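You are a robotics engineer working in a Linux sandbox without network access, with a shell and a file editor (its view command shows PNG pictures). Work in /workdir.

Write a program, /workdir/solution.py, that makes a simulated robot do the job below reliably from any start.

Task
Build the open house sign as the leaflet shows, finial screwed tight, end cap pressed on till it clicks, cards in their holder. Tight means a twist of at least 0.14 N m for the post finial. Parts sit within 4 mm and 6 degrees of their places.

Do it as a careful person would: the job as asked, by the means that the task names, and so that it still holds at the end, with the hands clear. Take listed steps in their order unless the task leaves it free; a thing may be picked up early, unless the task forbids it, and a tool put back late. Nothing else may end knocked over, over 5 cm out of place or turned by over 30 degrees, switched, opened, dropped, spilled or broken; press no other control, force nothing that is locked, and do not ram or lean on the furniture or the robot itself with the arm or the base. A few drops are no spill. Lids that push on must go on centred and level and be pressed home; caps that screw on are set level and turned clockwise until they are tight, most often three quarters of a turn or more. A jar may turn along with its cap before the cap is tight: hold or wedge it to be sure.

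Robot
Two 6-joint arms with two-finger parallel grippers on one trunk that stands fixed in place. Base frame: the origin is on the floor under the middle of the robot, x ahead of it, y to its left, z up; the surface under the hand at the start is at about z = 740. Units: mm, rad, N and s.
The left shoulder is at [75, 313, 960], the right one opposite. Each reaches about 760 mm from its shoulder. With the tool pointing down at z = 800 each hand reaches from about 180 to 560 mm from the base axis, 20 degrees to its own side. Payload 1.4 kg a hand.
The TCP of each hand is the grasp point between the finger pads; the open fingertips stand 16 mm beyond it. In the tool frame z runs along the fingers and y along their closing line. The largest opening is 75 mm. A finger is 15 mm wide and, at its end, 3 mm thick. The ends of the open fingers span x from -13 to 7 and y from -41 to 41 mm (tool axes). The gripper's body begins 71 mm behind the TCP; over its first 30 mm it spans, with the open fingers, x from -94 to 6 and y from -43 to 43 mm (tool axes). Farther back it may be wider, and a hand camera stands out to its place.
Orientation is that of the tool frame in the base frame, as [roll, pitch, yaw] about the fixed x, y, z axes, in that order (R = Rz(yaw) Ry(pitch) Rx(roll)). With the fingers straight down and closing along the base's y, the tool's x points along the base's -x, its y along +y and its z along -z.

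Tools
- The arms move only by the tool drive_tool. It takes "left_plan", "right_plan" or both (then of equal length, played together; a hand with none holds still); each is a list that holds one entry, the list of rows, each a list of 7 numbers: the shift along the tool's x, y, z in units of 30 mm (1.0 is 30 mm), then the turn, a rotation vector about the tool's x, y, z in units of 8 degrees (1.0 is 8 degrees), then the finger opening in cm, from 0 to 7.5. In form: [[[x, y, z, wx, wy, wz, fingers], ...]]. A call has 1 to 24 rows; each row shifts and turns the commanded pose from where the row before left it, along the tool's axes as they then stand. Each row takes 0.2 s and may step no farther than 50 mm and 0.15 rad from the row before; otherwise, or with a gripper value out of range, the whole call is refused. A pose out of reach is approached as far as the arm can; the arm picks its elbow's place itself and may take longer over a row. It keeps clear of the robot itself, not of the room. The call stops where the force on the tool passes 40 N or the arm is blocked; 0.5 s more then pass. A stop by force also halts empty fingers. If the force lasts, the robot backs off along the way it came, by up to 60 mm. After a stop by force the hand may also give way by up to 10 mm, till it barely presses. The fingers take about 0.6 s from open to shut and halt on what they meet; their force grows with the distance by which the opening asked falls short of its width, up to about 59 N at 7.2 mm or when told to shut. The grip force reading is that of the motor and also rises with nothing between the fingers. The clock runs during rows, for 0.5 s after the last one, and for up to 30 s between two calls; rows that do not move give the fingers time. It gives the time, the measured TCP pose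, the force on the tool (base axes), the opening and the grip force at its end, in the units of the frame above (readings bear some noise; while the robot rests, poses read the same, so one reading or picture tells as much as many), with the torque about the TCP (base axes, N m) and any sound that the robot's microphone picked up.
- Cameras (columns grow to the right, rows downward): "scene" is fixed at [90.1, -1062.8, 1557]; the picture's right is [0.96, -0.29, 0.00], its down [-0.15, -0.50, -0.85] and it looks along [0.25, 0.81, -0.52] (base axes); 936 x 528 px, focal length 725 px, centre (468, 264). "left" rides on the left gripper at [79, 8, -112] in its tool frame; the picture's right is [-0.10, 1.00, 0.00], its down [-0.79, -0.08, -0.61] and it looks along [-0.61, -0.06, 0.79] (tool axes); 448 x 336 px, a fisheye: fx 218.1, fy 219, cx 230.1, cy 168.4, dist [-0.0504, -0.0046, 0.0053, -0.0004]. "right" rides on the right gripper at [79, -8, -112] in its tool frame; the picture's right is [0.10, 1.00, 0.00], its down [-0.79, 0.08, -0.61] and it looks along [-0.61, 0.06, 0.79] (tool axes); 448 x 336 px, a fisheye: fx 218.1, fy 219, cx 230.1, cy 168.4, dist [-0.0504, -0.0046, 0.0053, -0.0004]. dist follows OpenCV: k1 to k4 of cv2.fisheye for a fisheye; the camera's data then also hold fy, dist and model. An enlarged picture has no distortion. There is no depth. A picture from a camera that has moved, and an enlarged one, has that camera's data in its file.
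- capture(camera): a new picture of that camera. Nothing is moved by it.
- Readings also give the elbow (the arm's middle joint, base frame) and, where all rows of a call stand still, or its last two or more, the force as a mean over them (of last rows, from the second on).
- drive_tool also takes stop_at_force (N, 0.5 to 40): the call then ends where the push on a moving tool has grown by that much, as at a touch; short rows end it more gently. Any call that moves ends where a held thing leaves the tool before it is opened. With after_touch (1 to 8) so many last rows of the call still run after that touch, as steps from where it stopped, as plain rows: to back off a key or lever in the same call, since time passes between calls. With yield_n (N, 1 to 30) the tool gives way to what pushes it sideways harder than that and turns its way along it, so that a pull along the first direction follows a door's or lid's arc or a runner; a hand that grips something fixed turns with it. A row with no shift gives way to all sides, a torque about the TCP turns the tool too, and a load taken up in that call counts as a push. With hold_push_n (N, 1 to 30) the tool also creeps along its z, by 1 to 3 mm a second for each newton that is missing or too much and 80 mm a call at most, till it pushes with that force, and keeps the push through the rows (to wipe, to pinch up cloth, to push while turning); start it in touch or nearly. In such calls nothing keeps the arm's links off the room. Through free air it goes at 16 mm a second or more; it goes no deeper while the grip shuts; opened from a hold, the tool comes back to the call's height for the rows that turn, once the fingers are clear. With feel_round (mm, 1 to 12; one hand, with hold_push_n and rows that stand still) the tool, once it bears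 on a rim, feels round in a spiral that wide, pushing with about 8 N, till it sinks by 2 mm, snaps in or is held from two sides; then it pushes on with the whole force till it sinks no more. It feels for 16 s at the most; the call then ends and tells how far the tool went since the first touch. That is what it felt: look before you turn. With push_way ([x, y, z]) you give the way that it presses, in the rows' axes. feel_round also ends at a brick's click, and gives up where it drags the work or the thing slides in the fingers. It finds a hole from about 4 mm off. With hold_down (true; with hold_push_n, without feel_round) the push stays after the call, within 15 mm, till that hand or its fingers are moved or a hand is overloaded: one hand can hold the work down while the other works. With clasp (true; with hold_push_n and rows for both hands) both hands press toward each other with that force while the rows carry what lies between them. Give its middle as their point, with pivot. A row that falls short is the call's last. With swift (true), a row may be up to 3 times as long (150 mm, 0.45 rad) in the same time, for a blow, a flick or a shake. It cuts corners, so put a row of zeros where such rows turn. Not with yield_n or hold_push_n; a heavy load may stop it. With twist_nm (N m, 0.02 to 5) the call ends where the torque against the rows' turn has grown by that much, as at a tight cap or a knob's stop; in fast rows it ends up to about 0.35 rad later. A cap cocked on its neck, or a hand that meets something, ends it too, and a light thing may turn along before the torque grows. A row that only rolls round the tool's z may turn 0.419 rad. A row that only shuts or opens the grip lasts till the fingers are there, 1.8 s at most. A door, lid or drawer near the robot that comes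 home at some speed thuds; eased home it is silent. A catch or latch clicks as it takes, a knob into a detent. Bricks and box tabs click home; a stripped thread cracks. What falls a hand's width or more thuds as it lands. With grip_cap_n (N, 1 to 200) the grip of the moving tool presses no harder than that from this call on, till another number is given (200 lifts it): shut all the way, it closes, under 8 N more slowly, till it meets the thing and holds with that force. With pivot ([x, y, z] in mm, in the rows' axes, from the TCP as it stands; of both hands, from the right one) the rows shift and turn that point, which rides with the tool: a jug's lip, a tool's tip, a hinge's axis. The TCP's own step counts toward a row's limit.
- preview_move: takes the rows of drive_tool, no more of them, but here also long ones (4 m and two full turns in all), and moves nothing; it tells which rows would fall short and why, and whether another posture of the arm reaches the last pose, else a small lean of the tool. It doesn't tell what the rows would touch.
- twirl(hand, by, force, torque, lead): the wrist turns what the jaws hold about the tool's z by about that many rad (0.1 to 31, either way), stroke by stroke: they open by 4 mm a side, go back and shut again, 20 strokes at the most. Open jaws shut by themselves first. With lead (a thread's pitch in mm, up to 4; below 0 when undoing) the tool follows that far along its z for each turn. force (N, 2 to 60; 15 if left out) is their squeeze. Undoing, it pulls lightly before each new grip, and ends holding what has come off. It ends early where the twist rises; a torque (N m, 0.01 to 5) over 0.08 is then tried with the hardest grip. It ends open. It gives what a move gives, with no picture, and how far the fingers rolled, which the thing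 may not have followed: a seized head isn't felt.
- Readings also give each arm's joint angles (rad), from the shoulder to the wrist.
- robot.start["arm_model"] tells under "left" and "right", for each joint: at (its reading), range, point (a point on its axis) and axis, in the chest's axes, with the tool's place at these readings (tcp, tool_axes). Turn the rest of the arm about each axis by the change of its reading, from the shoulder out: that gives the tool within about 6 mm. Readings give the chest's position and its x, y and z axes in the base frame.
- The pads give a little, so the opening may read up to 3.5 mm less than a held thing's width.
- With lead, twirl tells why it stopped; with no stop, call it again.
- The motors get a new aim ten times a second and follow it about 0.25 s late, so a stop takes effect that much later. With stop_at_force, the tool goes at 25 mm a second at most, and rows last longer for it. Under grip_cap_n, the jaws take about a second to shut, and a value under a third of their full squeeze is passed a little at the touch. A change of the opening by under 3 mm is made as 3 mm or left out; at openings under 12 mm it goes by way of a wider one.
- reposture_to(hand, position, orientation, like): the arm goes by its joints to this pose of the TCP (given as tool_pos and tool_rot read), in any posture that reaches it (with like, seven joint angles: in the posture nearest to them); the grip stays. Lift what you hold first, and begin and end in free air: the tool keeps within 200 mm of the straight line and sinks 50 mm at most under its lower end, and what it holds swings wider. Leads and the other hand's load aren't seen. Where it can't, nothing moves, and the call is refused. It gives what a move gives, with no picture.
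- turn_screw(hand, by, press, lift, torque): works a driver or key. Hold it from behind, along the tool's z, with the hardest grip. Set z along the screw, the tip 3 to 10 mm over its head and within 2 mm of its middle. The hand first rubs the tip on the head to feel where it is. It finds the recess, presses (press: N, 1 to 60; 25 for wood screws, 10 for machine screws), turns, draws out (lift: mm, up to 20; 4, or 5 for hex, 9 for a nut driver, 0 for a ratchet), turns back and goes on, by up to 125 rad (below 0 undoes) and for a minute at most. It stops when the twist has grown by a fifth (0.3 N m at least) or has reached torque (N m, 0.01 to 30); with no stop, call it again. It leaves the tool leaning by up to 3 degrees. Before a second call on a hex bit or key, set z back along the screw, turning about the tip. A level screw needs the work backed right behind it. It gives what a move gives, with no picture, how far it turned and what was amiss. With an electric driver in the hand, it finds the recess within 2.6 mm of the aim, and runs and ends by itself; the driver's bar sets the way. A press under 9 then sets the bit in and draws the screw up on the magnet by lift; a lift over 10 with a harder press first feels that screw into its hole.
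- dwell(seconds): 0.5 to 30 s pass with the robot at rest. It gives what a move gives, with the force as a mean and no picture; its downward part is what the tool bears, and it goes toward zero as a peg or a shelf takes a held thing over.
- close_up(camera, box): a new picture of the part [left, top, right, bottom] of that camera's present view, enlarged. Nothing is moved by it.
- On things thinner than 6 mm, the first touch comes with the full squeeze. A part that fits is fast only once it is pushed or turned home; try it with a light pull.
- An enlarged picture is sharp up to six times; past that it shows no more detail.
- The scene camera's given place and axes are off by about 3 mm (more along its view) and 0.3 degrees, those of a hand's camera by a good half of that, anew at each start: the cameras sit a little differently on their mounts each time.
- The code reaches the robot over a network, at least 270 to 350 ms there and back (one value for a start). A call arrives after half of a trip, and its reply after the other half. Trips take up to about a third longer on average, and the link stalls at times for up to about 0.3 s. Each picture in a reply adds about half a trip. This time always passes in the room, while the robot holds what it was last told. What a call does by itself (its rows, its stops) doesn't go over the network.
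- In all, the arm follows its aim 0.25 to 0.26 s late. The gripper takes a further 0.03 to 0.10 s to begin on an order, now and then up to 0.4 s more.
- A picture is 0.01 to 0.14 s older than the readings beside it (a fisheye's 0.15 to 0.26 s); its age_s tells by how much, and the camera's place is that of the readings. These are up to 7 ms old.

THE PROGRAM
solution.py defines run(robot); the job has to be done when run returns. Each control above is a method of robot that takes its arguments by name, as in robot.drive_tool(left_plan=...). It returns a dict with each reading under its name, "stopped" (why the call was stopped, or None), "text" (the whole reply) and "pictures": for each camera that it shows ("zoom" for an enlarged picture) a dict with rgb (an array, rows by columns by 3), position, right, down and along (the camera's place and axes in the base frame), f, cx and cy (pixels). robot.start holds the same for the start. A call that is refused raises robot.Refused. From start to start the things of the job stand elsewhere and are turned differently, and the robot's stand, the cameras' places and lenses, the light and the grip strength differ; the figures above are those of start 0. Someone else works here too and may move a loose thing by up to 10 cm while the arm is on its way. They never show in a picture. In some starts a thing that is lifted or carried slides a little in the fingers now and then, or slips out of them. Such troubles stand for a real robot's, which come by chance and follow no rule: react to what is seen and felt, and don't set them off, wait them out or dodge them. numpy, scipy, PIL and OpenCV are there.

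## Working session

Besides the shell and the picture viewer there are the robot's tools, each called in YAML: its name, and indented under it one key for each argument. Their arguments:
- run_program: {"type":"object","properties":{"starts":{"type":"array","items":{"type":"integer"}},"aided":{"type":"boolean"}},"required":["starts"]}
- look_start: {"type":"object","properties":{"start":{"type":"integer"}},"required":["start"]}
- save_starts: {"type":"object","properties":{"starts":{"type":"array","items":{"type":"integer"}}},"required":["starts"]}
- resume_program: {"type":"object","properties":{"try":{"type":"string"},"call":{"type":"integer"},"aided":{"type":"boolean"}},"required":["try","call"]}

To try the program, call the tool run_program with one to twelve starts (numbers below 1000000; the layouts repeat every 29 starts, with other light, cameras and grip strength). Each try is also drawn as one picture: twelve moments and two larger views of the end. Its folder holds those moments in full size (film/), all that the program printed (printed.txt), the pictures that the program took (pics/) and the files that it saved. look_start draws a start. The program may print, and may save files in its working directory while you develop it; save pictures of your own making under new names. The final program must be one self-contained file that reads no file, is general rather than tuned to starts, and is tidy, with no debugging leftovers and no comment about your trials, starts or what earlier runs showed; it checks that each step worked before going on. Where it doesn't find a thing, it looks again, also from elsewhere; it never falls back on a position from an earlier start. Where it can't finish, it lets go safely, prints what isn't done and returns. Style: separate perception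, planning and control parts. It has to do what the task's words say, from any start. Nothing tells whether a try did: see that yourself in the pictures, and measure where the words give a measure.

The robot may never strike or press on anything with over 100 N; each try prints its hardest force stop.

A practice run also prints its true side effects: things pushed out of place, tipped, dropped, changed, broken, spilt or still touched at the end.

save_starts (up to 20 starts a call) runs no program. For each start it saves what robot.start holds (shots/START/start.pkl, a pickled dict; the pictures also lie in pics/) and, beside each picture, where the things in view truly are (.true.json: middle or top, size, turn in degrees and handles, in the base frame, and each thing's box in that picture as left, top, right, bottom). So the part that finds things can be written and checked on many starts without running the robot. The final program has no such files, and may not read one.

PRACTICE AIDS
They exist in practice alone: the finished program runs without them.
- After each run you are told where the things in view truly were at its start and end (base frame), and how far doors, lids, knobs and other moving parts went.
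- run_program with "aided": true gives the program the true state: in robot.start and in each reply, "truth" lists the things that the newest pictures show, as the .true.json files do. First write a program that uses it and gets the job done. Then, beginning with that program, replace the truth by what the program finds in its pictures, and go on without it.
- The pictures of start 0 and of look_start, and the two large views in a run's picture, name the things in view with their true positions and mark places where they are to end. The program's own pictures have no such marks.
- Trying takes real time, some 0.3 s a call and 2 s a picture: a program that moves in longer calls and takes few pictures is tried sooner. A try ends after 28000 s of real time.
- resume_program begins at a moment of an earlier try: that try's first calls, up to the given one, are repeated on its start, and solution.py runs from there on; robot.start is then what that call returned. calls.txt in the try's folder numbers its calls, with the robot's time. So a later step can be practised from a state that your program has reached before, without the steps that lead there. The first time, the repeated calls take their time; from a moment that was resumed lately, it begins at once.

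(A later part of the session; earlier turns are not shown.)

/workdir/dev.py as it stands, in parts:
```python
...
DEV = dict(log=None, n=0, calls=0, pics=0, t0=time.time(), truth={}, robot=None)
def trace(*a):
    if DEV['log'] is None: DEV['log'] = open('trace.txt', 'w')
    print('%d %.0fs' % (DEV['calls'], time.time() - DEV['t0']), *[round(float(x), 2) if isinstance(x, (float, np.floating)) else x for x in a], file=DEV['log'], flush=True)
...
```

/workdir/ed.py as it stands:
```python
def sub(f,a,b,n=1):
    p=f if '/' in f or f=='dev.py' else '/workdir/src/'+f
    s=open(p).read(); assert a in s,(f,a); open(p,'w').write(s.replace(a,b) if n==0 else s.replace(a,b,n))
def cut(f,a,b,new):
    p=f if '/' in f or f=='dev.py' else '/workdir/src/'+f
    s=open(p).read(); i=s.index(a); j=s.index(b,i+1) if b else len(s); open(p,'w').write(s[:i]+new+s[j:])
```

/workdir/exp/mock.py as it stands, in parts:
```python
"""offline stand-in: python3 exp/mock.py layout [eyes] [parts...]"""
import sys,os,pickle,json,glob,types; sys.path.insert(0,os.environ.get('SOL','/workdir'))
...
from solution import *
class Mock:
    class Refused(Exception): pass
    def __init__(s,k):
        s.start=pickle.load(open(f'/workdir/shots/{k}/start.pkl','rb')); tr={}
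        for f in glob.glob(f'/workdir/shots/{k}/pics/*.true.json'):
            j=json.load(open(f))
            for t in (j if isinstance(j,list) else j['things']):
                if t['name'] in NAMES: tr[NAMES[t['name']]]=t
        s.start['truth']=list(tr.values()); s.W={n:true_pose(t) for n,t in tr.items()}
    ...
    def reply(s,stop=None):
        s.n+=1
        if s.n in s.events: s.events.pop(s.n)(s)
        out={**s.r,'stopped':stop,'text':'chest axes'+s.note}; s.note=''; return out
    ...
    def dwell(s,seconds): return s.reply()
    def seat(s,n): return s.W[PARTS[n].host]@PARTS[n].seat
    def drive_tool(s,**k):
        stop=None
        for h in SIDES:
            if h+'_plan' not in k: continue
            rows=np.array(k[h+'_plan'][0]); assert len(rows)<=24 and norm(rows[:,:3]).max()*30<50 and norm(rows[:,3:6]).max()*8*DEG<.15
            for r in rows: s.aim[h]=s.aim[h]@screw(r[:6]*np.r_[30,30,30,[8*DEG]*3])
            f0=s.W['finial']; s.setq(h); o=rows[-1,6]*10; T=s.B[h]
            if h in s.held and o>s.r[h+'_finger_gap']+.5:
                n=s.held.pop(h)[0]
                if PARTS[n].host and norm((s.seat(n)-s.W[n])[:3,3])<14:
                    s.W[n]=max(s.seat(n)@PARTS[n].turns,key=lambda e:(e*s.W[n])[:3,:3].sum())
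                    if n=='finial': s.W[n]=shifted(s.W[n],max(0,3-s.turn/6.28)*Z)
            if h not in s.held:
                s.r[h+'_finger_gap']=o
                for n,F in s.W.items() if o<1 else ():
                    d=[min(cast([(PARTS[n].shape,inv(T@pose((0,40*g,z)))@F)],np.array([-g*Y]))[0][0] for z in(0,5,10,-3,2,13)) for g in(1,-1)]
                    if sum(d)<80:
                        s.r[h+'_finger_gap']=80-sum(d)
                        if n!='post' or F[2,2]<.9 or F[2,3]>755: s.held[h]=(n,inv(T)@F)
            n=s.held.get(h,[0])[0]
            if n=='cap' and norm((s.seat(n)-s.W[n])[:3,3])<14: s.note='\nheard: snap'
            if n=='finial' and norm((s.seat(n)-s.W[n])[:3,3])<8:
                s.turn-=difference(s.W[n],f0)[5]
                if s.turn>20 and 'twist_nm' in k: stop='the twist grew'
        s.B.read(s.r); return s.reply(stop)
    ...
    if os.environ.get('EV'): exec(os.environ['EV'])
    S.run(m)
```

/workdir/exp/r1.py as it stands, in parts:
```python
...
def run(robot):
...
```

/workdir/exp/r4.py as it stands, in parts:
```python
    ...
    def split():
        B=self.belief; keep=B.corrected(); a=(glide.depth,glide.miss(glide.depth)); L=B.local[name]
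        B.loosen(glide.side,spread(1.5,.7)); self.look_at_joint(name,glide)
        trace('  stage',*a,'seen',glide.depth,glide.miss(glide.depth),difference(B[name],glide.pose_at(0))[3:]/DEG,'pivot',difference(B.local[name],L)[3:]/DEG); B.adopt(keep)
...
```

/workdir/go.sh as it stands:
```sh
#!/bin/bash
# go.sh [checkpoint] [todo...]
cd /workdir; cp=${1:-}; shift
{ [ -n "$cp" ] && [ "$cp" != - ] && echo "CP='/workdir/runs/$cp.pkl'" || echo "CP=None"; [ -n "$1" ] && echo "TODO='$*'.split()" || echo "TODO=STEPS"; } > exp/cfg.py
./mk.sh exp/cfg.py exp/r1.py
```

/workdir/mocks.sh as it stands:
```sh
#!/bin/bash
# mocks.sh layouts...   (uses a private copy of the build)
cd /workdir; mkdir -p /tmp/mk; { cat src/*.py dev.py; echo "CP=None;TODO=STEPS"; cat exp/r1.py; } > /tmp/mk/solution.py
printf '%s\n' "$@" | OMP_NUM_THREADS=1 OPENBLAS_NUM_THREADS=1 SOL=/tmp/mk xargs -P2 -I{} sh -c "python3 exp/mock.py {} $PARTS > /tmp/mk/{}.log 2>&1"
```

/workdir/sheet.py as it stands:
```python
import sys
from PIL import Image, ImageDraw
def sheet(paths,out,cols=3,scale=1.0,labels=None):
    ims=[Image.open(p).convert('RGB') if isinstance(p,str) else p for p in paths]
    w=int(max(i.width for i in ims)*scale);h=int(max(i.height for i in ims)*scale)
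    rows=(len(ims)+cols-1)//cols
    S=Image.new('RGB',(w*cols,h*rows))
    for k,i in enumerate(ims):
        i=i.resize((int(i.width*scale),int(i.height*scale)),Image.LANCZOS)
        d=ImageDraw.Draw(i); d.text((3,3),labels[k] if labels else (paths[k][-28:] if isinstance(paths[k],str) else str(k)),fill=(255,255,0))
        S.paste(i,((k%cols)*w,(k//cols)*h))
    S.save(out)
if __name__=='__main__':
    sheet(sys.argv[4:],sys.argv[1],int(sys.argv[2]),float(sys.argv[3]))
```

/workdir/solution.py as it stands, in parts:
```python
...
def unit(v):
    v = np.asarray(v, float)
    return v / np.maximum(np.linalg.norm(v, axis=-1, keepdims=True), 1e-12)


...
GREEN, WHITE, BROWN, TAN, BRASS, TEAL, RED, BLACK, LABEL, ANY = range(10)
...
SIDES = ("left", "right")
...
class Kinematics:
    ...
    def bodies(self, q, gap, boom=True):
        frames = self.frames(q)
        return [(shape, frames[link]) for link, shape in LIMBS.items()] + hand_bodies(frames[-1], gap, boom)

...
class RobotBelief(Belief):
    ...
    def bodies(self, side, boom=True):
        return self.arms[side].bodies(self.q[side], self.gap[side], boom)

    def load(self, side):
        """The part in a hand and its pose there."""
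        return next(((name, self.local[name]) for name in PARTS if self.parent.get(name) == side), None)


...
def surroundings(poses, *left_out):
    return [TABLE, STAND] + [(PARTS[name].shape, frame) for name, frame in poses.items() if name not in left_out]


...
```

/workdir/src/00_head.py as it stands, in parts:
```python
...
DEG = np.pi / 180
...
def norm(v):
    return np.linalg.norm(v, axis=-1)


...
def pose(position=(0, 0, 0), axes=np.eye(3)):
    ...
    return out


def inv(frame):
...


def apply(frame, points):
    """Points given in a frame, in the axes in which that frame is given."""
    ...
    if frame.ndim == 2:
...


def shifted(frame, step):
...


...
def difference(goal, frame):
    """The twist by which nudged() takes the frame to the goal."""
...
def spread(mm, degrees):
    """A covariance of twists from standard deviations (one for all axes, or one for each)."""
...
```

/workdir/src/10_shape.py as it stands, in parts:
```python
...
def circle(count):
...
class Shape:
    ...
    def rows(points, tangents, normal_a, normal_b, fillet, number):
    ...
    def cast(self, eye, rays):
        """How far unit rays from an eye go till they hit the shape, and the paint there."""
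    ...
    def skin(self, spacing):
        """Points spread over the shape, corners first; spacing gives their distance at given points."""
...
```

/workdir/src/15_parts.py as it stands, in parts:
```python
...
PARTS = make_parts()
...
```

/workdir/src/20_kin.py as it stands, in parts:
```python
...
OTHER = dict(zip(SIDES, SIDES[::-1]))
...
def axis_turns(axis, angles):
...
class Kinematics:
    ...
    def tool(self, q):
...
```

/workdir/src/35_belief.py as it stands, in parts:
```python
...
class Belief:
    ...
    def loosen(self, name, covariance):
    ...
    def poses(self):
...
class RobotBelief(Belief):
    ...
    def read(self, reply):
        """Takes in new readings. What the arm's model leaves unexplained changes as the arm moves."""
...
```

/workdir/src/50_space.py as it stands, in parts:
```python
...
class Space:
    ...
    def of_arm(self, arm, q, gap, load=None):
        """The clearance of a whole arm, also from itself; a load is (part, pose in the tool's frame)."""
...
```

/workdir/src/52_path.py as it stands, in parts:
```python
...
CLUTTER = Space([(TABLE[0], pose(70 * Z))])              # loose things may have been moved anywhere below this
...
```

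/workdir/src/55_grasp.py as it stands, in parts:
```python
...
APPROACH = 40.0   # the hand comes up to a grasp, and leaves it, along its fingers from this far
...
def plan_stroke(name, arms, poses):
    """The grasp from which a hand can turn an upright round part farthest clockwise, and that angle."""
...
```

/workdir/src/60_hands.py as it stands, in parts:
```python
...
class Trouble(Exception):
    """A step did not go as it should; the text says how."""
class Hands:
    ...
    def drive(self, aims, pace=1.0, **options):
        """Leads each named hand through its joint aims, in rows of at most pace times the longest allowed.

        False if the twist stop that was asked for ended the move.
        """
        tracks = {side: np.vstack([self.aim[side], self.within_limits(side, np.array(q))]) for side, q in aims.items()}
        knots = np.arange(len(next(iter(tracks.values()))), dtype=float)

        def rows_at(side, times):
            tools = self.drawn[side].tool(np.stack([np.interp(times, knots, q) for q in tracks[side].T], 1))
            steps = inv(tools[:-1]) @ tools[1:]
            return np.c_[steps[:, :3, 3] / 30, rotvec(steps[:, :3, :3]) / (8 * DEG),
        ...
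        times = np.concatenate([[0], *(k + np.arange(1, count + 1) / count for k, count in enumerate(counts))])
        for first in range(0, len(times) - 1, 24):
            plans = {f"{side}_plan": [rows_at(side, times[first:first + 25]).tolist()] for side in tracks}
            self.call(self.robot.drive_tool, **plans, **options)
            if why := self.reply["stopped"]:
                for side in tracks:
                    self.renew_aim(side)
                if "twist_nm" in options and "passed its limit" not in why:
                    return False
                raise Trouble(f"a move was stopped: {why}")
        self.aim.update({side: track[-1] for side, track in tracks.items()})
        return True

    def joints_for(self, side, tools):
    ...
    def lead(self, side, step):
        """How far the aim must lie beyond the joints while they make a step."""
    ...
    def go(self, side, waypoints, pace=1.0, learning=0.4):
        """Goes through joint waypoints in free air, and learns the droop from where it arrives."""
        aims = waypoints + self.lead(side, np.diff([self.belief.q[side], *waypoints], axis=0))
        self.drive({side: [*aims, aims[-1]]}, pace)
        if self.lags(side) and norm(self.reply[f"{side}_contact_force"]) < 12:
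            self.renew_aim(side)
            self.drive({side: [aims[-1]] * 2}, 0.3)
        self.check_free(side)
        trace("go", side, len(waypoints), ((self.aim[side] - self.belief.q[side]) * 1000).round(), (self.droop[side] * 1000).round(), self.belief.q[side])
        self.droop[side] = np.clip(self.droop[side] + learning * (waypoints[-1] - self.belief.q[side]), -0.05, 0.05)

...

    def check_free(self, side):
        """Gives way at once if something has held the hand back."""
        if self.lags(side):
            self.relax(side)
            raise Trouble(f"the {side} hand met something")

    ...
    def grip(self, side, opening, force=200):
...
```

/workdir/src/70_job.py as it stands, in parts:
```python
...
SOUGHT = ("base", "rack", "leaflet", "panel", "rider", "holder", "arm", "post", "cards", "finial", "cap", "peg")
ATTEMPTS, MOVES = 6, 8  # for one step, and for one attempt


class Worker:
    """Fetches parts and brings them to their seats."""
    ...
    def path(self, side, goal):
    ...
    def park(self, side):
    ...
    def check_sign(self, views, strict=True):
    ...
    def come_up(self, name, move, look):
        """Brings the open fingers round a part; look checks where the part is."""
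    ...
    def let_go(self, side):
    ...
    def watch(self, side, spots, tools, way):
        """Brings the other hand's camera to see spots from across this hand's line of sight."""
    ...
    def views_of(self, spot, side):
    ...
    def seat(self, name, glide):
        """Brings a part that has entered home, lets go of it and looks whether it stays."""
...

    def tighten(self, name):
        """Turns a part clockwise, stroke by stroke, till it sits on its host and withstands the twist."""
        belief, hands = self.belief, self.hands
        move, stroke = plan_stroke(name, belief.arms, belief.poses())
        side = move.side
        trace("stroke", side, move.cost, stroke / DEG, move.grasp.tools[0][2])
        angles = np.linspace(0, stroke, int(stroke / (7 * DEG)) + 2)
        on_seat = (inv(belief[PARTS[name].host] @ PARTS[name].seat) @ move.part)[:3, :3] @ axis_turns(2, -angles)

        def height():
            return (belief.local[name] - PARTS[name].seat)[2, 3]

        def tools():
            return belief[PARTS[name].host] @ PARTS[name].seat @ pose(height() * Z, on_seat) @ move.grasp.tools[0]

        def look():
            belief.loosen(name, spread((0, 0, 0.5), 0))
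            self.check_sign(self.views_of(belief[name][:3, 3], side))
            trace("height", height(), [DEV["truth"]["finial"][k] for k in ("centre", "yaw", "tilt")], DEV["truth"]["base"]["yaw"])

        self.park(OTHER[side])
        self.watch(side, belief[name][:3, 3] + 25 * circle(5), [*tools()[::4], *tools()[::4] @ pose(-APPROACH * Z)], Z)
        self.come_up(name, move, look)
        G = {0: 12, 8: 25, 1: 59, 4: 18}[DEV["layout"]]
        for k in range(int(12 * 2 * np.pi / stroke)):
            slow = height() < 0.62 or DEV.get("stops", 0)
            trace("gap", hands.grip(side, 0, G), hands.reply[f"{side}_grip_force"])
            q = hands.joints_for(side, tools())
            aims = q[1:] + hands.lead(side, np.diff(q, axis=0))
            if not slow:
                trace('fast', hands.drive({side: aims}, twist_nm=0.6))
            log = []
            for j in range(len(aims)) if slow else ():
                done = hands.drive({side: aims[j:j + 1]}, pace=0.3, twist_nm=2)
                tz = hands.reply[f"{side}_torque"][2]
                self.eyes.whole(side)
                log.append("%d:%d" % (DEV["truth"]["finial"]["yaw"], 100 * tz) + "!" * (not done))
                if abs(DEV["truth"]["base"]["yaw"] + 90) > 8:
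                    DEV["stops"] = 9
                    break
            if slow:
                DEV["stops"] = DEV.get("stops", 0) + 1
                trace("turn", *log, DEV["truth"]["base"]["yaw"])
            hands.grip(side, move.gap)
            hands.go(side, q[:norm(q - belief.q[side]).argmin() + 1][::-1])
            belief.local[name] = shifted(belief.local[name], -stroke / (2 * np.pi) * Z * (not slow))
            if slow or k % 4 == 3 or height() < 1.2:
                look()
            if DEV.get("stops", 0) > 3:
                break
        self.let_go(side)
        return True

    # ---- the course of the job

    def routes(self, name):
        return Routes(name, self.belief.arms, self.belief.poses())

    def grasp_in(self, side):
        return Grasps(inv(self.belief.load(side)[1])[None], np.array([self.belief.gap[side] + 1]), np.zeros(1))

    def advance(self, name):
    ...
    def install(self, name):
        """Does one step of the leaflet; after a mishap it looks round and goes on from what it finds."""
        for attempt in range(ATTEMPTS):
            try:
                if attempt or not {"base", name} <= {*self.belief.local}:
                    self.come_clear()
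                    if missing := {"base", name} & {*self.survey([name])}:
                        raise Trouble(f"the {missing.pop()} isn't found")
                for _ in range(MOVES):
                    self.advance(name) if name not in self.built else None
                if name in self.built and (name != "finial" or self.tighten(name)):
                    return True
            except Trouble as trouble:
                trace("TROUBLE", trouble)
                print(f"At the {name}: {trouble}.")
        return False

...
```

```bash
cd /workdir && for s in 0 8; do grep -B7 -A2 -m1 'left the tool' runs/038_start$s/trace.txt | cut -d' ' -f1,3- | sed -E 's/ +/ /g; s/\. / /g' | cut -c1-150; echo; done; grep -B8 -m1 'LAG' runs/037_start10/trace.txt | cut -d' ' -f1,3- | sed -E 's/ +/ /g' | cut -c1-150;  grep -B5  '^561.*LAG' runs/037_start10/trace.txt | cut -d' ' -f1,3- | sed -E 's/ +/ /g' | cut -c1-150
python3 - <<'E'
import re,glob,numpy as np
for f in glob.glob('/workdir/runs/038*/trace.txt'):
    for l in open(f):
        if ' go ' in l and '[' in l:
            a=[np.array(x.split(),float) for x in re.findall(r'\[([^]]*)\]',l)]
            if np.abs(a[0]).max()>22: print(f[22:-10],l.split()[0],l.split()[3:5],a[0],a[2])
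E
```

```text
103 go right 5 [ 3 -2 -5 11 -1 -2.] [ 0 -1 -1 1 -1 -1.] [ 0.95 0.45 0.55 0.58 0.03 -0.61]
107 fit#62 base+ n149 f59 w36 moved 1.4mm 0.2deg
107 fit#63 finial n300 f71 w46 moved 0.5mm 1.4deg
107 held [-0.41 -0.31 0.23 0.03 -0.08 -1.39]
107 checkpoint finial take
107 MOVE finial place right 0.92
108 go left 1 [ -0 1 5 9 9 -11.] [ 0 -2 -1 1 -8 2.] [ 0.35 -0.36 -0.1 1.35 -0.01 0.01]
109 TEXT drive_tool heard: thud | stopped in row 14 (right hand): the held thing left the tool; the commanded pose is now the measured one
110 TROUBLE a move was stopped: stopped in row 14 (right hand): the held thing left the tool; the commanded pose is now the measured one
111 go left 1 [ -2 1 7 4 13 -10.] [-0 0 1 2 -4 -0.] [ 0.35 -0.35 -0.1 1.35 -0.01 0.01]

57 gap 27.5 28
58 go right 5 [ 1 -9 4 1 -2 -0.] [-0 -2 11 -5 -2 0.] [ 1.13 1.18 -0.78 1.13 -0.12 -0.7 ]
61 fit#46 base n119 f82 w59 moved 1.1mm 0.1deg
61 fit#47 post n271 f78 w46 moved 2.9mm 0.6deg
61 held [-1.74 -0.41 -3.95 -0.47 4.38 -0.26]
61 checkpoint post take
61 MOVE post place right 3.53
62 TEXT drive_tool stopped in row 6 (right hand): the held thing left the tool; the commanded pose is now the measured one
63 TROUBLE a move was stopped: stopped in row 6 (right hand): the held thing left the tool; the commanded pose is now the measured one
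64 go left 1 [ 6 4 -14 5 -16 21.] [ 2 4 -8 1 -4 4.] [ 0.35 -0.35 -0.1 1.35 0.01 -0.01]

108 held [ 0.16 0.03 0.7 -0.52 -0.09 0.15]
108 checkpoint arm take
108 MOVE arm place right 0.22
110 checkpoint arm lined up
114 fit#64 base+ n482 f70 w58 moved 1.4mm 0.2deg
114 fit#65 arm n323 f63 w40 moved 0.3mm 0.1deg
114 seen -13.61 [-1.49 0.01 0.55] [0.06 0.36 0.04]
116 steer -11.0 [-1.6 -1.01 -1. ] [-0.1 -0.23 0.1 ]
117 LAG [ 0.02 2. -2.99 0.87 0.07 0.9 ] [ 0.25 0.76 -0.5 1.18 0.66 -1.48] [-4.0, -0.6, -1.1]
556 steer -30.0 [1.1 1.47 0.8 ] [ 0.34 -0.21 0.23]
557 steer -16 [-0.25 -0.72 -1.18] [ 0.14 -0.01 0.3 ]
558 steer -6 [-1.21 0.44 0.36] [ 0.26 -0.2 0.28]
560 fit#201 base+++++ n0 f0 w0 moved 0.0mm 0.0deg
560 fit#202 rider n130 f67 w47 moved 1.5mm 0.4deg
561 LAG [ 0.05 1.61 -3.07 3.28 -0.44 0.43] [ 0.86 1.31 -0.96 0.64 0.55 -0.73] [-5.8, -5.8, 0.9]
t4 56 ['left', '1'] [ 26.   9. -20.   5. -27.  34.] [ 0.33 -0.37 -0.07  1.34  0.02 -0.02]
t4 57 ['right', '1'] [  3.  18. -27.  19.  -9.  -8.] [ 1.19  1.18 -0.76  1.4  -0.24 -0.94]
t4 70 ['right', '4'] [-2. -0. -2. -9. 26.  1.] [ 0.34  0.69 -0.05  0.23  1.11 -0.8 ]
t4 71 ['left', '1'] [  7.  15.   0. -39.  10.   3.] [-1.19  0.36  0.58 -0.    1.01 -0.55]
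t4 125 ['left', '1'] [  1.  10.   5. -26.  -9. -12.] [-0.38  0.05  0.35  0.17 -0.2  -0.93]
t4 177 ['left', '17'] [  0.   8.  -8.  24.  10. -23.] [-0.78  0.58 -0.23  0.58  0.87 -0.86]
t4 181 ['left', '17'] [  0.  14. -18.  30.  13. -20.] [-0.79  0.58 -0.22  0.58  0.87 -0.87]
t4 185 ['left', '17'] [  2.  10. -13.  27.   8. -19.] [-0.79  0.59 -0.23  0.59  0.88 -0.88]
t4 189 ['left', '17'] [  1.  10.  -9.  24.  12. -25.] [-0.79  0.59 -0.24  0.59  0.87 -0.87]
t4 197 ['left', '17'] [  1.  12. -17.  32.  12. -26.] [-0.79  0.59 -0.23  0.59  0.87 -0.88]
t4 201 ['left', '17'] [  1.  12. -11.  27.  14. -20.] [-0.79  0.59 -0.23  0.59  0.87 -0.88]
t4 205 ['left', '17'] [  1.   8. -10.  30.  12. -22.] [-0.79  0.59 -0.23  0.59  0.88 -0.88]
t4 221 ['left', '17'] [  2.  13. -18.  35.  10. -20.] [-0.79  0.58 -0.22  0.58  0.87 -0.88]
t4 225 ['left', '17'] [ -0.   5.  -8.  29.   9. -19.] [-0.79  0.59 -0.23  0.59  0.87 -0.88]
t4 229 ['left', '17'] [  1.   6.  -9.  31.  11. -19.] [-0.79  0.59 -0.23  0.58  0.87 -0.88]
t4 237 ['left', '17'] [ -1.   4.  -5.  27.  10. -23.] [-0.79  0.59 -0.23  0.59  0.87 -0.88]
t4 241 ['left', '17'] [ -1.   3.  -3.  26.  11. -25.] [-0.79  0.59 -0.23  0.59  0.87 -0.88]
t4 245 ['left', '17'] [ -2.   1.   2.  23.  14. -25.] [-0.79  0.59 -0.23  0.59  0.87 -0.88]
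t4 249 ['left', '17'] [ -1.   8. -15.  36.  10. -28.] [-0.79  0.58 -0.21  0.57  0.87 -0.88]
t4 257 ['left', '17'] [ -3.   5.  -5.  29.  11. -26.] [-0.79  0.59 -0.23  0.59  0.87 -0.88]
t4 261 ['left', '17'] [ -1.  -0.   4.  26.  11. -25.] [-0.79  0.59 -0.23  0.58  0.87 -0.88]
t4 270 ['left', '17'] [ -3.  -1.   7.  20.  12. -25.] [-0.79  0.59 -0.23  0.59  0.87 -0.88]
t4 278 ['left', '17'] [ -1.   7.  -8.  26.   7. -26.] [-0.79  0.59 -0.21  0.58  0.88 -0.88]
t4 317 ['left', '17'] [ -3.  15. -22.  37.  14. -31.] [-0.79  0.58 -0.2   0.57  0.87 -0.87]
t4 356 ['left', '17'] [ -3.  21. -32.  48.  14. -30.] [-0.79  0.58 -0.2   0.56  0.87 -0.88]
t4 395 ['left', '17'] [ -3.  13. -14.  31.  15. -27.] [-0.79  0.59 -0.22  0.58  0.87 -0.89]
t4 435 ['left', '17'] [ -4.  14. -20.  37.  17. -33.] [-0.79  0.59 -0.21  0.58  0.87 -0.88]
t4 441 ['left', '5'] [ -6.   4. -14.  25.  16. -22.] [-0.85  0.55 -0.24  0.74  0.91 -0.99]
t8 117 ['left', '1'] [  0.  -8. -18.  19. -28.   5.] [-0.22  0.34  0.41  0.48 -0.71 -1.45]
t8 131 ['left', '5'] [  3.  -7. -18.  35. -11.  33.] [-0.15  0.27  0.38  0.63 -0.74 -1.38]
t8 136 ['left', '1'] [ 12.  -1. -16.  14.  -6.  33.] [ 0.34 -0.36 -0.1   1.36  0.01 -0.01]
t8 138 ['left', '1'] [  5.  -8. -13.  30. -21.  46.] [-0.24  0.44  0.5  -0.07 -0.94  1.19]
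t8 192 ['left', '1'] [  0. -18. -13.  43. -15.  35.] [-0.24  0.44  0.5  -0.06 -0.94  1.21]
t8 194 ['left', '2'] [-3. -5. -4.  8. 27. 18.] [-0.14  0.6  -0.36  1.52  0.52  1.67]
t8 214 ['right', '1'] [  4.  -5.  -0. -29. -21.  -9.] [ 0.76  0.52 -0.02  0.28 -0.58  0.59]
t8 215 ['left', '3'] [ -4.  -9. -10.  30.   9.  32.] [-0.24  0.43  0.5  -0.04 -0.95  1.2 ]
t8 266 ['left', '1'] [ 10.   3. -24.  21.  -2.   5.] [ 0.34 -0.37 -0.09  1.36  0.01  0.01]
t8 268 ['right', '3'] [  1.   5.  -1.   7. -26.  -4.] [ 0.97  0.82 -0.43  0.89 -1.17 -1.74]
t8 271 ['left', '1'] [ -1.  13. -22.  39. -16.  24.] [-0.02  0.62 -0.17  0.5  -1.38 -0.02]
t8 310 ['left', '1'] [ -3.   7.  -4. -23. -19. -12.] [-0.02  0.64 -0.16  0.53 -1.38  0.01]
t8 311 ['right', '3'] [  4.   1.  11. -25.  14.  19.] [ 0.33  0.58 -0.32  0.76  0.96 -0.92]
t8 369 ['right', '17'] [ -1.  15. -20.  33.  17. -21.] [ 0.41  0.59 -0.21  0.5   0.92 -0.76]
t8 373 ['right', '17'] [ -1.  10. -10.  25.  10. -23.] [ 0.41  0.59 -0.23  0.52  0.93 -0.76]
t8 381 ['right', '17'] [ -1.  12. -16.  38.  24. -22.] [ 0.41  0.59 -0.22  0.5   0.91 -0.77]
t8 422 ['left', '1'] [ 18.   9.   2. -18. -32.  -1.] [ 0.33 -0.36 -0.11  1.36  0.02  0.  ]
t8 423 ['left', '1'] [ -5.  20. -23.   8. -29.  -5.] [-0.02  0.86 -0.48  1.09 -1.08 -1.06]
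t8 448 ['right', '16'] [ -4.  10.  -7.  20.  23. -23.] [ 0.44  0.56 -0.01  0.06  0.98 -0.51]
t8 460 ['right', '16'] [ -2.   7. -10.  24.  18. -15.] [ 0.43  0.56 -0.01  0.06  0.99 -0.52]
t8 468 ['right', '16'] [  2.   5.  -9.  29.  13. -22.] [ 0.43  0.56 -0.    0.05  0.99 -0.51]
t8 520 ['left', '1'] [ -5.  21. -40.  30. -24.   6.] [-0.02  0.86 -0.47  1.09 -1.09 -1.07]
t1 62 ['left', '3'] [  3.   3.  -7.   7. -23.  14.] [-0.56  0.73 -0.4   0.44 -0.8   0.66]
t1 63 ['right', '3'] [ -0.  10.   2. -32.  -8.  11.] [ 0.43  0.28  1.11 -0.95 -0.15  0.87]
t1 146 ['left', '1'] [ -0.  14. -28.   3. -13. -14.] [-0.28  0.73 -0.52  1.02 -0.85 -1.74]
t1 164 ['right', '19'] [ -1.   7. -11.  26.  12. -19.] [ 0.22  0.44 -0.    0.52  0.92 -0.9 ]
t1 168 ['right', '19'] [ -1.   8. -15.  28.  10. -21.] [ 0.22  0.44 -0.    0.53  0.93 -0.9 ]
t1 238 ['right', '6'] [ -2.  12. -16.  28.   6. -25.] [ 0.22  0.44  0.01  0.51  0.93 -0.9 ]
t1 243 ['left', '1'] [  2.  15. -29.  11. -16.  -8.] [-0.28  0.73 -0.52  1.02 -0.86 -1.75]
t1 246 ['left', '1'] [ -1.   9. -24.  21.   1.  12.] [-0.15  0.59 -0.34  1.49  0.55  1.64]
t1 278 ['left', '1'] [ -3.  12.  -9.  -6. -10. -27.] [ 0.35 -0.36 -0.11  1.36 -0.    0.02]
t1 279 ['left', '1'] [ -4.  -1.   2. -30. -28. -47.] [-0.19  1.   -0.54  1.01 -1.27 -1.46]
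t1 296 ['right', '16'] [ -2.   3.  -5.  25.  16. -18.] [ 0.21  0.35  0.5  -0.53  1.02 -0.33]
t1 402 ['right', '12'] [ -3.   6. -11.  23.  10. -20.] [ 0.35  0.69 -0.48  1.03  0.83 -1.18]
t1 436 ['left', '1'] [  1. -14.  19. -26. -16. -24.] [-0.21  0.9  -0.55  0.92 -1.06 -1.25]
t0 115 ['left', '1'] [ 8. -2. 25. -2.  6.  9.] [-0.16  0.6  -0.37  1.51  0.55  1.65]
t0 160 ['left', '1'] [  6.  -7.  25. -32. -15. -24.] [ 0.02  0.25  0.24  0.32 -0.94 -0.75]
t0 195 ['left', '1'] [ 6. -9. 23.  8. 12. 10.] [ 0.35 -0.35 -0.11  1.34 -0.01 -0.01]
t0 196 ['left', '1'] [  4.  -8.  38. -31. -19. -22.] [ 0.05  0.38 -0.37  1.25 -0.73 -0.95]
t0 217 ['right', '17'] [  1.   3.  -1.  23.  11. -17.] [ 0.42  0.65 -0.   -0.27  1.14 -0.29]
t0 281 ['right', '17'] [  0.   5. -10.  25.  13. -18.] [ 0.42  0.66  0.02 -0.29  1.14 -0.28]
t0 285 ['right', '17'] [ -1.   3.  -6.  27.  15. -18.] [ 0.42  0.66  0.01 -0.29  1.14 -0.28]
t0 297 ['right', '17'] [ -2.   4. -12.  39.  20. -27.] [ 0.42  0.66  0.02 -0.3   1.13 -0.27]
t0 317 ['right', '17'] [  1.   2.  -7.  31.  11. -18.] [ 0.42  0.67  0.01 -0.29  1.14 -0.28]
t0 356 ['right', '17'] [ -1.   7.  -8.  25.  16. -16.] [ 0.42  0.66  0.01 -0.29  1.13 -0.29]
t0 395 ['right', '17'] [  0.   7.  -8.  31.  12. -24.] [ 0.42  0.66  0.01 -0.29  1.14 -0.28]
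t0 434 ['right', '17'] [  0.   8. -13.  32.  12. -19.] [ 0.42  0.66  0.01 -0.29  1.14 -0.29]
t0 473 ['right', '17'] [ -1.   7. -15.  37.  14. -24.] [ 0.42  0.66  0.01 -0.29  1.14 -0.28]
t0 480 ['left', '1'] [  6. -17.  40. -31. -18. -22.] [ 0.04  0.38 -0.35  1.24 -0.74 -0.96]
```

```bash
cd /workdir && grep -h -E 'held \[' runs/03[5-8]*/trace.txt | cut -d' ' -f4- | tr -d '[]' | awk '{if($5>2.5||$5<-2.5||$3>2.5||$3<-2.5||$1>2.5||$1<-2.5)print}' | tr '\n' '|'; echo; grep -c 'held \[' runs/03[5-8]*/trace.txt | awk -F: '{s+=$2}END{print s}'; for r in 036_start8 037_start8 037_start11; do grep -m1 'held \[' runs/$r/trace.txt; done; python3 sheet.py v/a.png 1 0.8 runs/038_start8/f047.jpg runs/038_start0/f063.jpg
```

```text
-3.08  0.31 -1.79 -0.05  0.86 -0.23|-0.94 -0.09 -1.7   0.39  4.68 -0.15|-5.94  0.34  7.06 -0.32  0.07 -0.13|-0.91  0.38  1.    0.15  2.58 -0.24| 0.9   0.25 -0.84  1.31  5.08  0.01|-0.91 -0.17 -3.77  0.2  -0.65  0.07|-1.74 -0.41 -3.95 -0.47  4.38 -0.26|
40
59 103s held [-0.94 -0.09 -1.7   0.39  4.68 -0.15]
59 112s held [ 0.9   0.25 -0.84  1.31  5.08  0.01]
66 121s held [ 0.42  0.78 -0.17  0.1   0.03  0.28]
```

View /workdir/v/a.png

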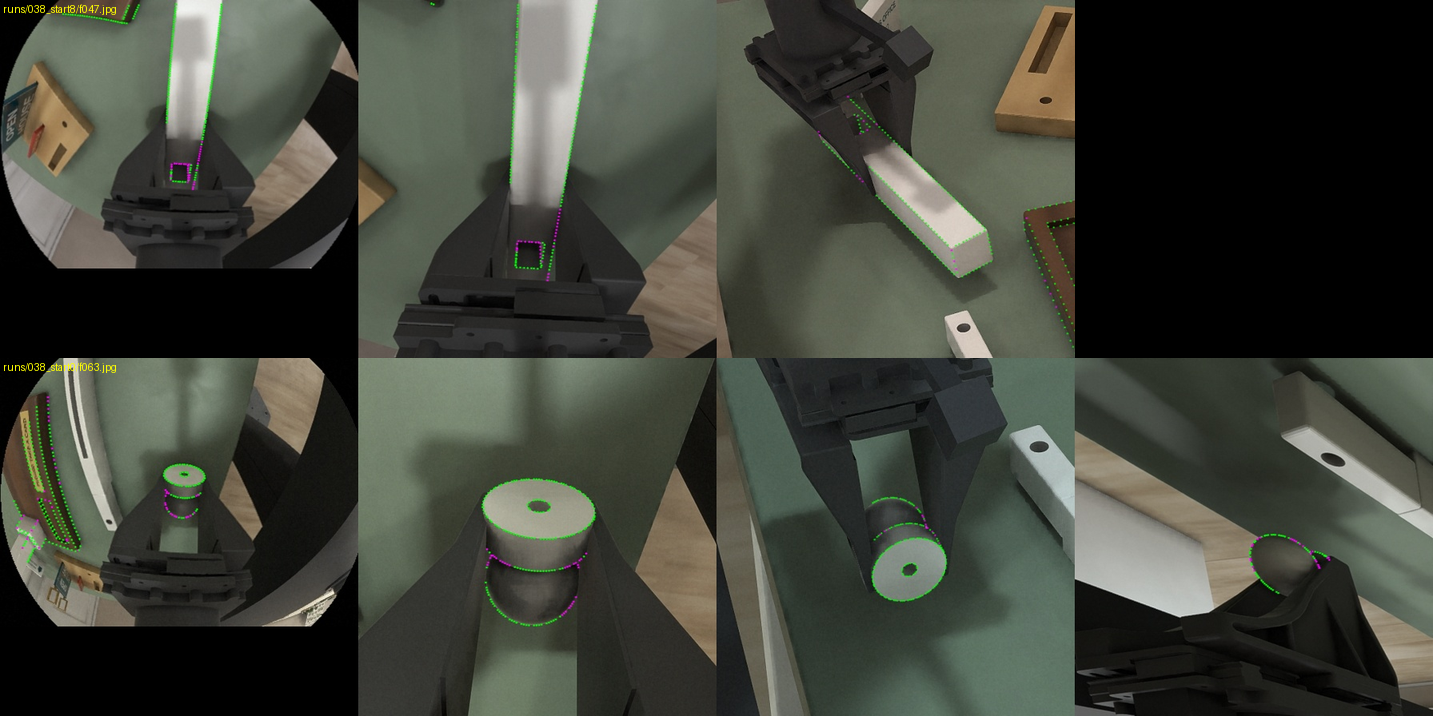

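```bash
cd /workdir && PYTHONPATH=/workdir python3 - <<'E'
from ed import *
cut('70_job.py','    def tighten(self, name):','    # ---- the course','''    def tighten(self, name):
        """Turns a part clockwise, stroke by stroke, till it is down on its host and withstands the twist."""
        belief, hands, part = self.belief, self.hands, PARTS[name]
        move, stroke = plan_stroke(name, belief.arms, belief.poses())
        if not stroke:
            raise Trouble(f"no hand can turn the {name}")
        side, angles = move.side, np.linspace(0, stroke, int(stroke / (7 * DEG)) + 2)
        trace("stroke", side, move.cost, stroke / DEG, move.grasp.tools[0][2])
        turns = (inv(belief[part.host] @ part.seat) @ move.part)[:3, :3] @ axis_turns(2, -angles)

        def height():
            return (belief.local[name] - part.seat)[2, 3]

        def tools():
            return belief[part.host] @ part.seat @ pose(height() * Z, turns) @ move.grasp.tools[0]

        def look():
            belief.loosen(name, spread((0, 0, 0.5), 0))
            self.check_sign(self.views_of(belief[name][:3, 3], side))
            trace("height", height(), DEV["truth"].get("finial", {}).get("yaw"), DEV["truth"].get("base", {}).get("yaw"))

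        self.park(OTHER[side])
        self.watch(side, belief[name][:3, 3] + 25 * circle(5), [*tools()[::4], *tools()[::4] @ pose(-APPROACH * Z)], Z)
        self.come_up(name, move, look)
        withstood = 0
        for count in range(1, int(MOST_TURNS * 2 * np.pi / stroke)):
            nearly_down = height() < 1.3 * PITCH
            squeeze, pace, twist = (19, 0.3, TWIST) if nearly_down else (14, 1, 3 * TWIST)
            hands.grip(side, 0, squeeze)
            q = hands.joints_for(side, tools())
            stop = hands.drive({side: q[1:] + hands.lead(side, np.diff(q, axis=0))}, pace, twist_nm=twist)
            reached = norm(q - belief.q[side]).argmin()
            withstood = withstood + 1 if nearly_down and "torque" in stop and angles[reached] < 16 * DEG else 0
            trace("turn", count, angles[reached] / DEG, withstood, stop[25:60])
            if withstood == 3:
                return self.let_go(side)
            hands.grip(side, move.gap)
            hands.go(side, q[reached::-1])
            belief.local[name] = shifted(belief.local[name], -PITCH * angles[reached] / (2 * np.pi) * Z * (not nearly_down))
            if count % 3 == 0:
                look()
        raise Trouble(f"the {name} doesn't get tight")

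''')
sub('70_job.py','''ATTEMPTS, MOVES = 6, 8  # for one step, and for one attempt
''','''ATTEMPTS, MOVES = 6, 8  # for one step, and for one attempt
PITCH, MOST_TURNS = 1.0, 16  # of the finial's thread
TWIST = 0.2  # N m: well over the 0.14 asked for, and well under what turns the base
''')
sub('70_job.py','''                if name in self.built and (name != "finial" or self.tighten(name)):
                    return True''','''                if name in self.built:
                    if name == "finial":
                        self.tighten(name)
                    return True''')
sub('60_hands.py','''        False if the twist stop that was asked for ended the move.''','''        A move with a twist stop may end early; the reason is then given back.''')
sub('60_hands.py','''                    return False
                raise''','''                    return why
                raise''')
sub('60_hands.py','''tracks.items()})
        return True''','''tracks.items()})
        return ""''')
cut('60_hands.py','        trace("go", side','    def check_free','''        self.droop[side] = np.clip(self.droop[side] + learning * (waypoints[-1] - self.belief.q[side]), -0.03, 0.03)

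    def lags(self, side):
        lag = difference(*self.drawn[side].tool([self.aim[side] - self.droop[side], self.belief.q[side]]))
        if norm(lag[:3]) > 7 or norm(lag[3:]) > 3 * DEG: trace("LAG", lag / (1, 1, 1, DEG, DEG, DEG), self.belief.q[side], self.reply[f"{side}_contact_force"])
        return norm(lag[:3]) > 11 or norm(lag[3:]) > 4 * DEG

''')
cut('exp/mock.py',"                    d=[min(cast(","                        if n!='post'",'''                    if n in('leaflet','base','rack') or norm((F-T)[:3,3])>250: continue
                    P=apply(inv(T)@F,dense(n)); P=P[(P[:,0]<6)&(P[:,0]>P[:,2]-21)&(P[:,2]>-6)&(P[:,2]<16)&(abs(P[:,1])<was/2+2),1]
                    if len(P):
                        s.r[h+'_finger_gap']=np.ptp(P)-.5
''')
sub('exp/mock.py',"                s.r[h+'_finger_gap']=o\n","                was=s.r[h+'_finger_gap']; s.r[h+'_finger_gap']=o\n")
sub('exp/mock.py',"class Mock:","dense=functools.cache(lambda n:PARTS[n].shape.skin(lambda p:2))\nclass Mock:")
sub('exp/mock.py',"the twist grew","the torque grew")
sub('exp/mock.py',"            for r in rows: s.aim","            if s.turn>20 and 'twist_nm' in k: rows=rows[:1]\n            for r in rows: s.aim")
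E
cat > ms.sh <<'E'
#!/bin/bash
# ms.sh prefix: one line per try with its troubles
for d in $(ls -dv /workdir/runs/$1*); do echo "${d##*/} $(tail -1 $d/trace.txt | cut -d' ' -f2) $(grep -c PLACED $d/trace.txt) $(grep -E 'END|TROUBLE' $d/trace.txt | cut -d' ' -f3- | sed -E 's/TROUBLE (the )?//; s/no way is found to bring the (.*) to its place/NOWAY \1/; s/a move was stopped.*(left the tool).*/DROP/; s/a move was stopped.*(limit).*/FORCE/' | uniq -c | sed -E 's/^ *1 //; s/^ *//' | tr '\n' '|' | cut -c1-${W:-230})"; done
E
chmod +x ms.sh; time ./mocks.sh $(seq 0 14); ./ms.sh mock
```

```text
mock0 41s 7 6 finial doesn't get tight|END gave up finial|
mock1 50s 8 left arm finds no free way|fingers shut to 26 mm on the cards|5 fingers shut to 27 mm on the cards|END gave up cards|
mock2 67s 7 6 NOWAY holder|END gave up holder|
mock3 37s 6 6 NOWAY finial|END gave up finial|
mock4 11s 2 6 NOWAY peg|END gave up peg|
mock5 98s 8 6 left arm finds no free way|END gave up cards|
mock6 116s 7 6 right arm finds no free way|END gave up holder|
mock7 19s 4 6 NOWAY cap|END gave up cap|
mock8 28s 9 
mock9 23s 1 END gave up arm|
mock10 28s 7 6 NOWAY holder|END gave up holder|
mock11 35s 7 left arm finds no free way|5 right arm finds no free way|END gave up holder|
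mock12 27s 9 
mock13 29s 2 6 NOWAY peg|END gave up peg|
mock14 42s 6 6 NOWAY finial|END gave up finial|
real	5m46.687s
user	10m45.996s
sys	0m4.975s
```

```bash
cd /workdir && PYTHONPATH=/workdir python3 - <<'E'
from ed import *
sub('exp/mock.py',"    S.run(m)","""    oi=Trouble.__init__; oc=Worker.__init__; W=[]
    def ci(w,r): oc(w,r); W.append(w)
    def ti(t,*a):
        oi(t,*a); W.append(0)
        if len(W)<4: pickle.dump((W[0].belief,W[0].built,S.DEV.get('fp')),open(f'tb{len(W)-1}.pkl','wb'))
    fp=S.find_path
    def fp2(*a): S.DEV['fp']=a; return fp(*a)
    Worker.__init__=ci; Trouble.__init__=ti; S.find_path=fp2
    S.run(m)""")
E
for k in 0 1 5 6 9 11; do echo == $k; grep -E 'MOVE|TROUBLE|stroke|PLACED' runs/mock$k/trace.txt | cut -d' ' -f3- | awk '/TROUBLE/{n++} n<2' | tail -6 | cut -c1-80 | tr '\n' '|'; echo; done; grep -E 'turn|height' runs/mock0/trace.txt | sed -n '30,34p'; cat exp/t2.py | head -30
```

```text
== 0
MOVE finial take right 2.41|MOVE finial place right 0.67|PLACED finial -13.72 2.59 2.88|stroke right 13.73 60.0 [-0.77  0.   -0.64 14.79]|TROUBLE the finial doesn't get tight|stroke left 3.75 110.0 [-0.87 -0.   -0.5   9.  ]|
== 1
PLACED finial 3.0 0.0 0.0|stroke left 4.58 100.0 [-0.94 -0.   -0.34  9.  ]|MOVE holder take right 8.27|MOVE holder place right 5.32|PLACED holder 0.0 0.0 0.0|MOVE cards take right 20.86|
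== 5
MOVE holder place left 3.27|PLACED holder 0.0 0.0 0.0|MOVE cards take left 10.62|MOVE cards place left 4.48|TROUBLE the left arm finds no free way|MOVE cards place left 4.48|
== 6
PLACED finial 3.0 0.0 0.0|stroke left 4.58 100.0 [-0.94 -0.   -0.34  9.  ]|MOVE holder take right 11.99|MOVE holder place right 3.45|TROUBLE the right arm finds no free way|MOVE holder place right 3.45|
== 9
MOVE reseat arm -3.46 3.44 0.69|MOVE reseat arm -3.98 3.52 1.07|MOVE reseat arm -4.16 3.57 1.13|MOVE reseat arm -4.21 3.66 1.16|MOVE reseat arm -4.21 3.75 1.18|MOVE reseat arm -4.2 3.8 1.19|
== 11
stroke left 4.59 100.0 [-0.94 -0.   -0.34  9.  ]|MOVE holder take right 16.58|MOVE holder set down right 11.35|MOVE holder take left 5.36|MOVE holder place left 2.56|TROUBLE the left arm finds no free way|
313 21s height 37.86 -176.0 -90.0
315 21s turn 22 60.0 0 
319 21s turn 23 60.0 0 
323 21s turn 24 60.0 0 
325 21s height 37.36 -176.0 -90.0
exec(open('/workdir/exp/lay.py').read()); load(globals(),'0','1','2','30','50','55')
ORDER=['post','arm','peg','panel','cap','rider','finial','holder','cards']
for s in map(int,sys.argv[1:]):
    st,W=layout(s); A={h:Kinematics(h,st) for h in SIDES}; out=[]; t0=time.time(); W0=dict(W)
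    for n in ORDER:
        P=PARTS[n]; R=Routes(n,A,W); m=R.first_move()
        if np.isfinite(m.cost):
            m2=R.next_move(m.side,m.grasp); sk=min(norm(difference(m.part,W[n]@u)[3:]) for u in P.turns)/DEG
            out.append(f"{n[:3]}:{m.side[0].upper()}{m.cost:.0f}"+(f"~{sk:.0f}" if sk>1 else '')+{'place':'','hand over':'H','set down':'S'}[m2.kind])
        if m.cost>14:
            R0=Routes(n,A,W0); m=R0.best_take(lambda h,g:R0.set_downs(h,g,0,later=R),True,40) if P.steady else Move('',np.inf)
            out.append(f"[{n[:3]} early {m.cost:.0f} pl{min(R.onward(h,0).costs.min(initial=99) for h in SIDES):.0f}]")
        W[n]=W[P.host]@P.seat
    print(s,W['base'][:2,3],' '.join(out),'%.0fs'%(time.time()-t0),flush=True)
```

```bash
cd /workdir && PYTHONPATH=/workdir python3 - <<'E'
from ed import *
sub('exp/mock.py',"if PARTS[n].host and norm((s.seat(n)-s.W[n])[:3,3])<14:","if not(PARTS[n].host and norm((s.seat(n)-s.W[n])[:3,3])<30): s.W[n]=shifted(s.W[n],Z*(740-apply(s.W[n],PARTS[n].shape.vertices)[:,2].min()))\n                else:")
E
cat > exp/t7.py <<'E'
import sys,pickle,time; sys.path.insert(0,'/workdir')
import solution as S
from solution import *
S.trace=print
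def tb(k,i=1): return pickle.load(open(f'/workdir/runs/mock{k}/tb{i}.pkl','rb'))
COL=np.array([(255,255,255)]*12); 
for p,c in ((GREEN,(90,130,95)),(WHITE,(240,240,240)),(BROWN,(110,65,45)),(TAN,(210,165,105)),(BRASS,(220,190,60)),(TEAL,(30,110,130)),(RED,(200,40,40)),(BLACK,(50,50,55)),(LABEL,(230,210,150)),(ANY,(130,130,150))): COL[p]=c
def draw(things,eye,at,f=520,n=380):
    a=unit(np.subtract(at,eye)); r=unit(np.cross(a,Z+.01*X)); F=pose(eye,np.c_[r,np.cross(a,r),a])
    u=np.arange(n)-n/2; R=unit(np.stack([*np.meshgrid(u,u),np.full((n,n),f)],-1)).reshape(-1,3)
    d,p=cast([(s,inv(F)@T) for s,T in things],R); d=np.minimum(d,5e3).reshape(n,n); im=COL[p].reshape(n,n,3).astype(float)
    P=(R*d.reshape(-1,1)).reshape(n,n,3); N=unit(np.cross(np.gradient(P,axis=0),np.gradient(P,axis=1)))
    return (im*(.45+.55*np.abs(N@unit((.3,.5,.8))))[...,None]).astype('u1')
def scene(B,extra=[],arms=SIDES): return surroundings(B.poses())+[b for h in arms for b in B.bodies(h)]+extra
def save(ims,c=4):
    ims=ims+[ims[0]*0]*(-len(ims)%c if len(ims)>c else 0); cv2.imwrite('/workdir/v/a.png',np.vstack([np.hstack(ims[i:i+c]) for i in range(0,len(ims),c)])[...,::-1])
E
sed -i 's/^ATTEMPTS, MOVES = 6/ATTEMPTS, MOVES = 6/' src/70_job.py; sed -i 's/echo "CP=None;TODO=STEPS"/echo "CP=None;TODO=STEPS;ATTEMPTS=${AT:-2}"/' mocks.sh; ./go.sh -; time ./mocks.sh 0 1 2 3 4 5 6 7 9 10 11 13 14; ./ms.sh mock
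```

```text
mock0 15s 1 arm isn't seen where it was put|right arm finds no free way|END gave up arm|
mock1 10s 1 2 arm isn't seen where it was put|END gave up arm|
mock2 37s 7 2 NOWAY holder|END gave up holder|
mock3 16s 1 arm isn't seen where it was put|right arm finds no free way|END gave up arm|
mock4 7s 2 2 NOWAY peg|END gave up peg|
mock5 18s 1 arm isn't seen where it was put|right arm finds no free way|END gave up arm|
mock6 11s 1 2 arm isn't seen where it was put|END gave up arm|
mock7 19s 1 arm isn't seen where it was put|right arm finds no free way|END gave up arm|
mock8 28s 9 
mock9 31s 1 arm isn't seen where it was put|right arm finds no free way|END gave up arm|
mock10 16s 1 arm isn't seen where it was put|right arm finds no free way|END gave up arm|
mock11 14s 1 arm isn't seen where it was put|right arm finds no free way|END gave up arm|
mock12 27s 9 
mock13 12s 2 2 NOWAY peg|END gave up peg|
mock14 16s 1 arm isn't seen where it was put|right arm finds no free way|END gave up arm|
real	2m23.926s
user	4m23.068s
sys	0m4.042s
```

```bash
cd /workdir && PYTHONPATH=/workdir python3 - <<'E'
from ed import *
sub('exp/mock.py',"def seat(s,n): return s.W[PARTS[n].host]@PARTS[n].seat","def seat(s,n): return s.W[n] if n=='base' else s.seat(PARTS[n].host)@PARTS[n].seat")
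E
time ./mocks.sh 0 1 3 5 6 7 9 10 11 14; ./ms.sh mock
```

```text
mock0 49s 7 2 left arm finds no free way|END gave up holder|
mock1 34s 8 left arm finds no free way|fingers shut to 26 mm on the cards|fingers shut to 27 mm on the cards|END gave up cards|
mock2 37s 7 2 NOWAY holder|END gave up holder|
mock3 20s 6 2 NOWAY finial|END gave up finial|
mock4 7s 2 2 NOWAY peg|END gave up peg|
mock5 50s 8 2 left arm finds no free way|END gave up cards|
mock6 41s 8 2 fingers shut to 33 mm on the cards|END gave up cards|
mock7 12s 4 2 NOWAY cap|END gave up cap|
mock8 28s 9 
mock9 19s 2 2 NOWAY peg|END gave up peg|
mock10 20s 7 2 NOWAY holder|END gave up holder|
mock11 34s 7 left arm finds no free way|right arm finds no free way|END gave up holder|
mock12 27s 9 
mock13 12s 2 2 NOWAY peg|END gave up peg|
mock14 22s 6 2 NOWAY finial|END gave up finial|
real	2m34.641s
user	4m59.387s
sys	0m3.053s
```

```bash
cd /workdir && python3 - <<'E'
exec(open('exp/t7.py').read())
ims=[]
for k in (0,1,5,11):
    B,built,(arm,space,gap,load,a,b)=tb(k); h='left' if arm.origin[1]>0 else 'right'
    print(k,h,load and load[0],a,b,space.of_arm(arm,np.array([a,b]),gap,load),CLUTTER.of_arm(arm,np.array([a,b]),gap,load))
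    ex=arm.bodies(b,gap)+([(PARTS[load[0]].shape,arm.tool(b)@load[1])] if load else [])
    c=arm.tool(b)[:3,3]; ims.append(draw(scene(B,ex),c+(-150,-600,650),c+(0,60,60)))
for k in (2,10,3,14,4,9,13,7):
    B,built,_=tb(k); c=B['base'][:3,3]; ims.append(draw(scene(B,arms=[]),c+(-250,0,1100),c+(-30,0,0)))
save(ims)
E
```

```text
0 left holder [-1.15  0.85  0.01  1.03  0.4   0.89] [-0.27  0.68  0.28  0.45 -0.51 -1.88] [25.   11.69] [-43.5 -33. ]
1 left None [-1.23  1.35 -0.52 -0.99  1.26 -1.63] [ 0.35 -0.35 -0.1   1.35  0.    0.  ] [22.87 25.  ] [ 0.73 25.  ]
5 left cards [-0.09  0.78  0.08 -0.16 -0.01  0.01] [-0.4   0.73 -0.07  0.47 -0.79  0.99] [25.    3.64] [-43.45 -10.  ]
11 left holder [-0.49  0.68  0.23  0.66 -0.35 -1.55] [-0.18  0.79 -0.01  0.72 -0.35 -1.77] [17.83  6.04] [-43.79 -33.  ]
```

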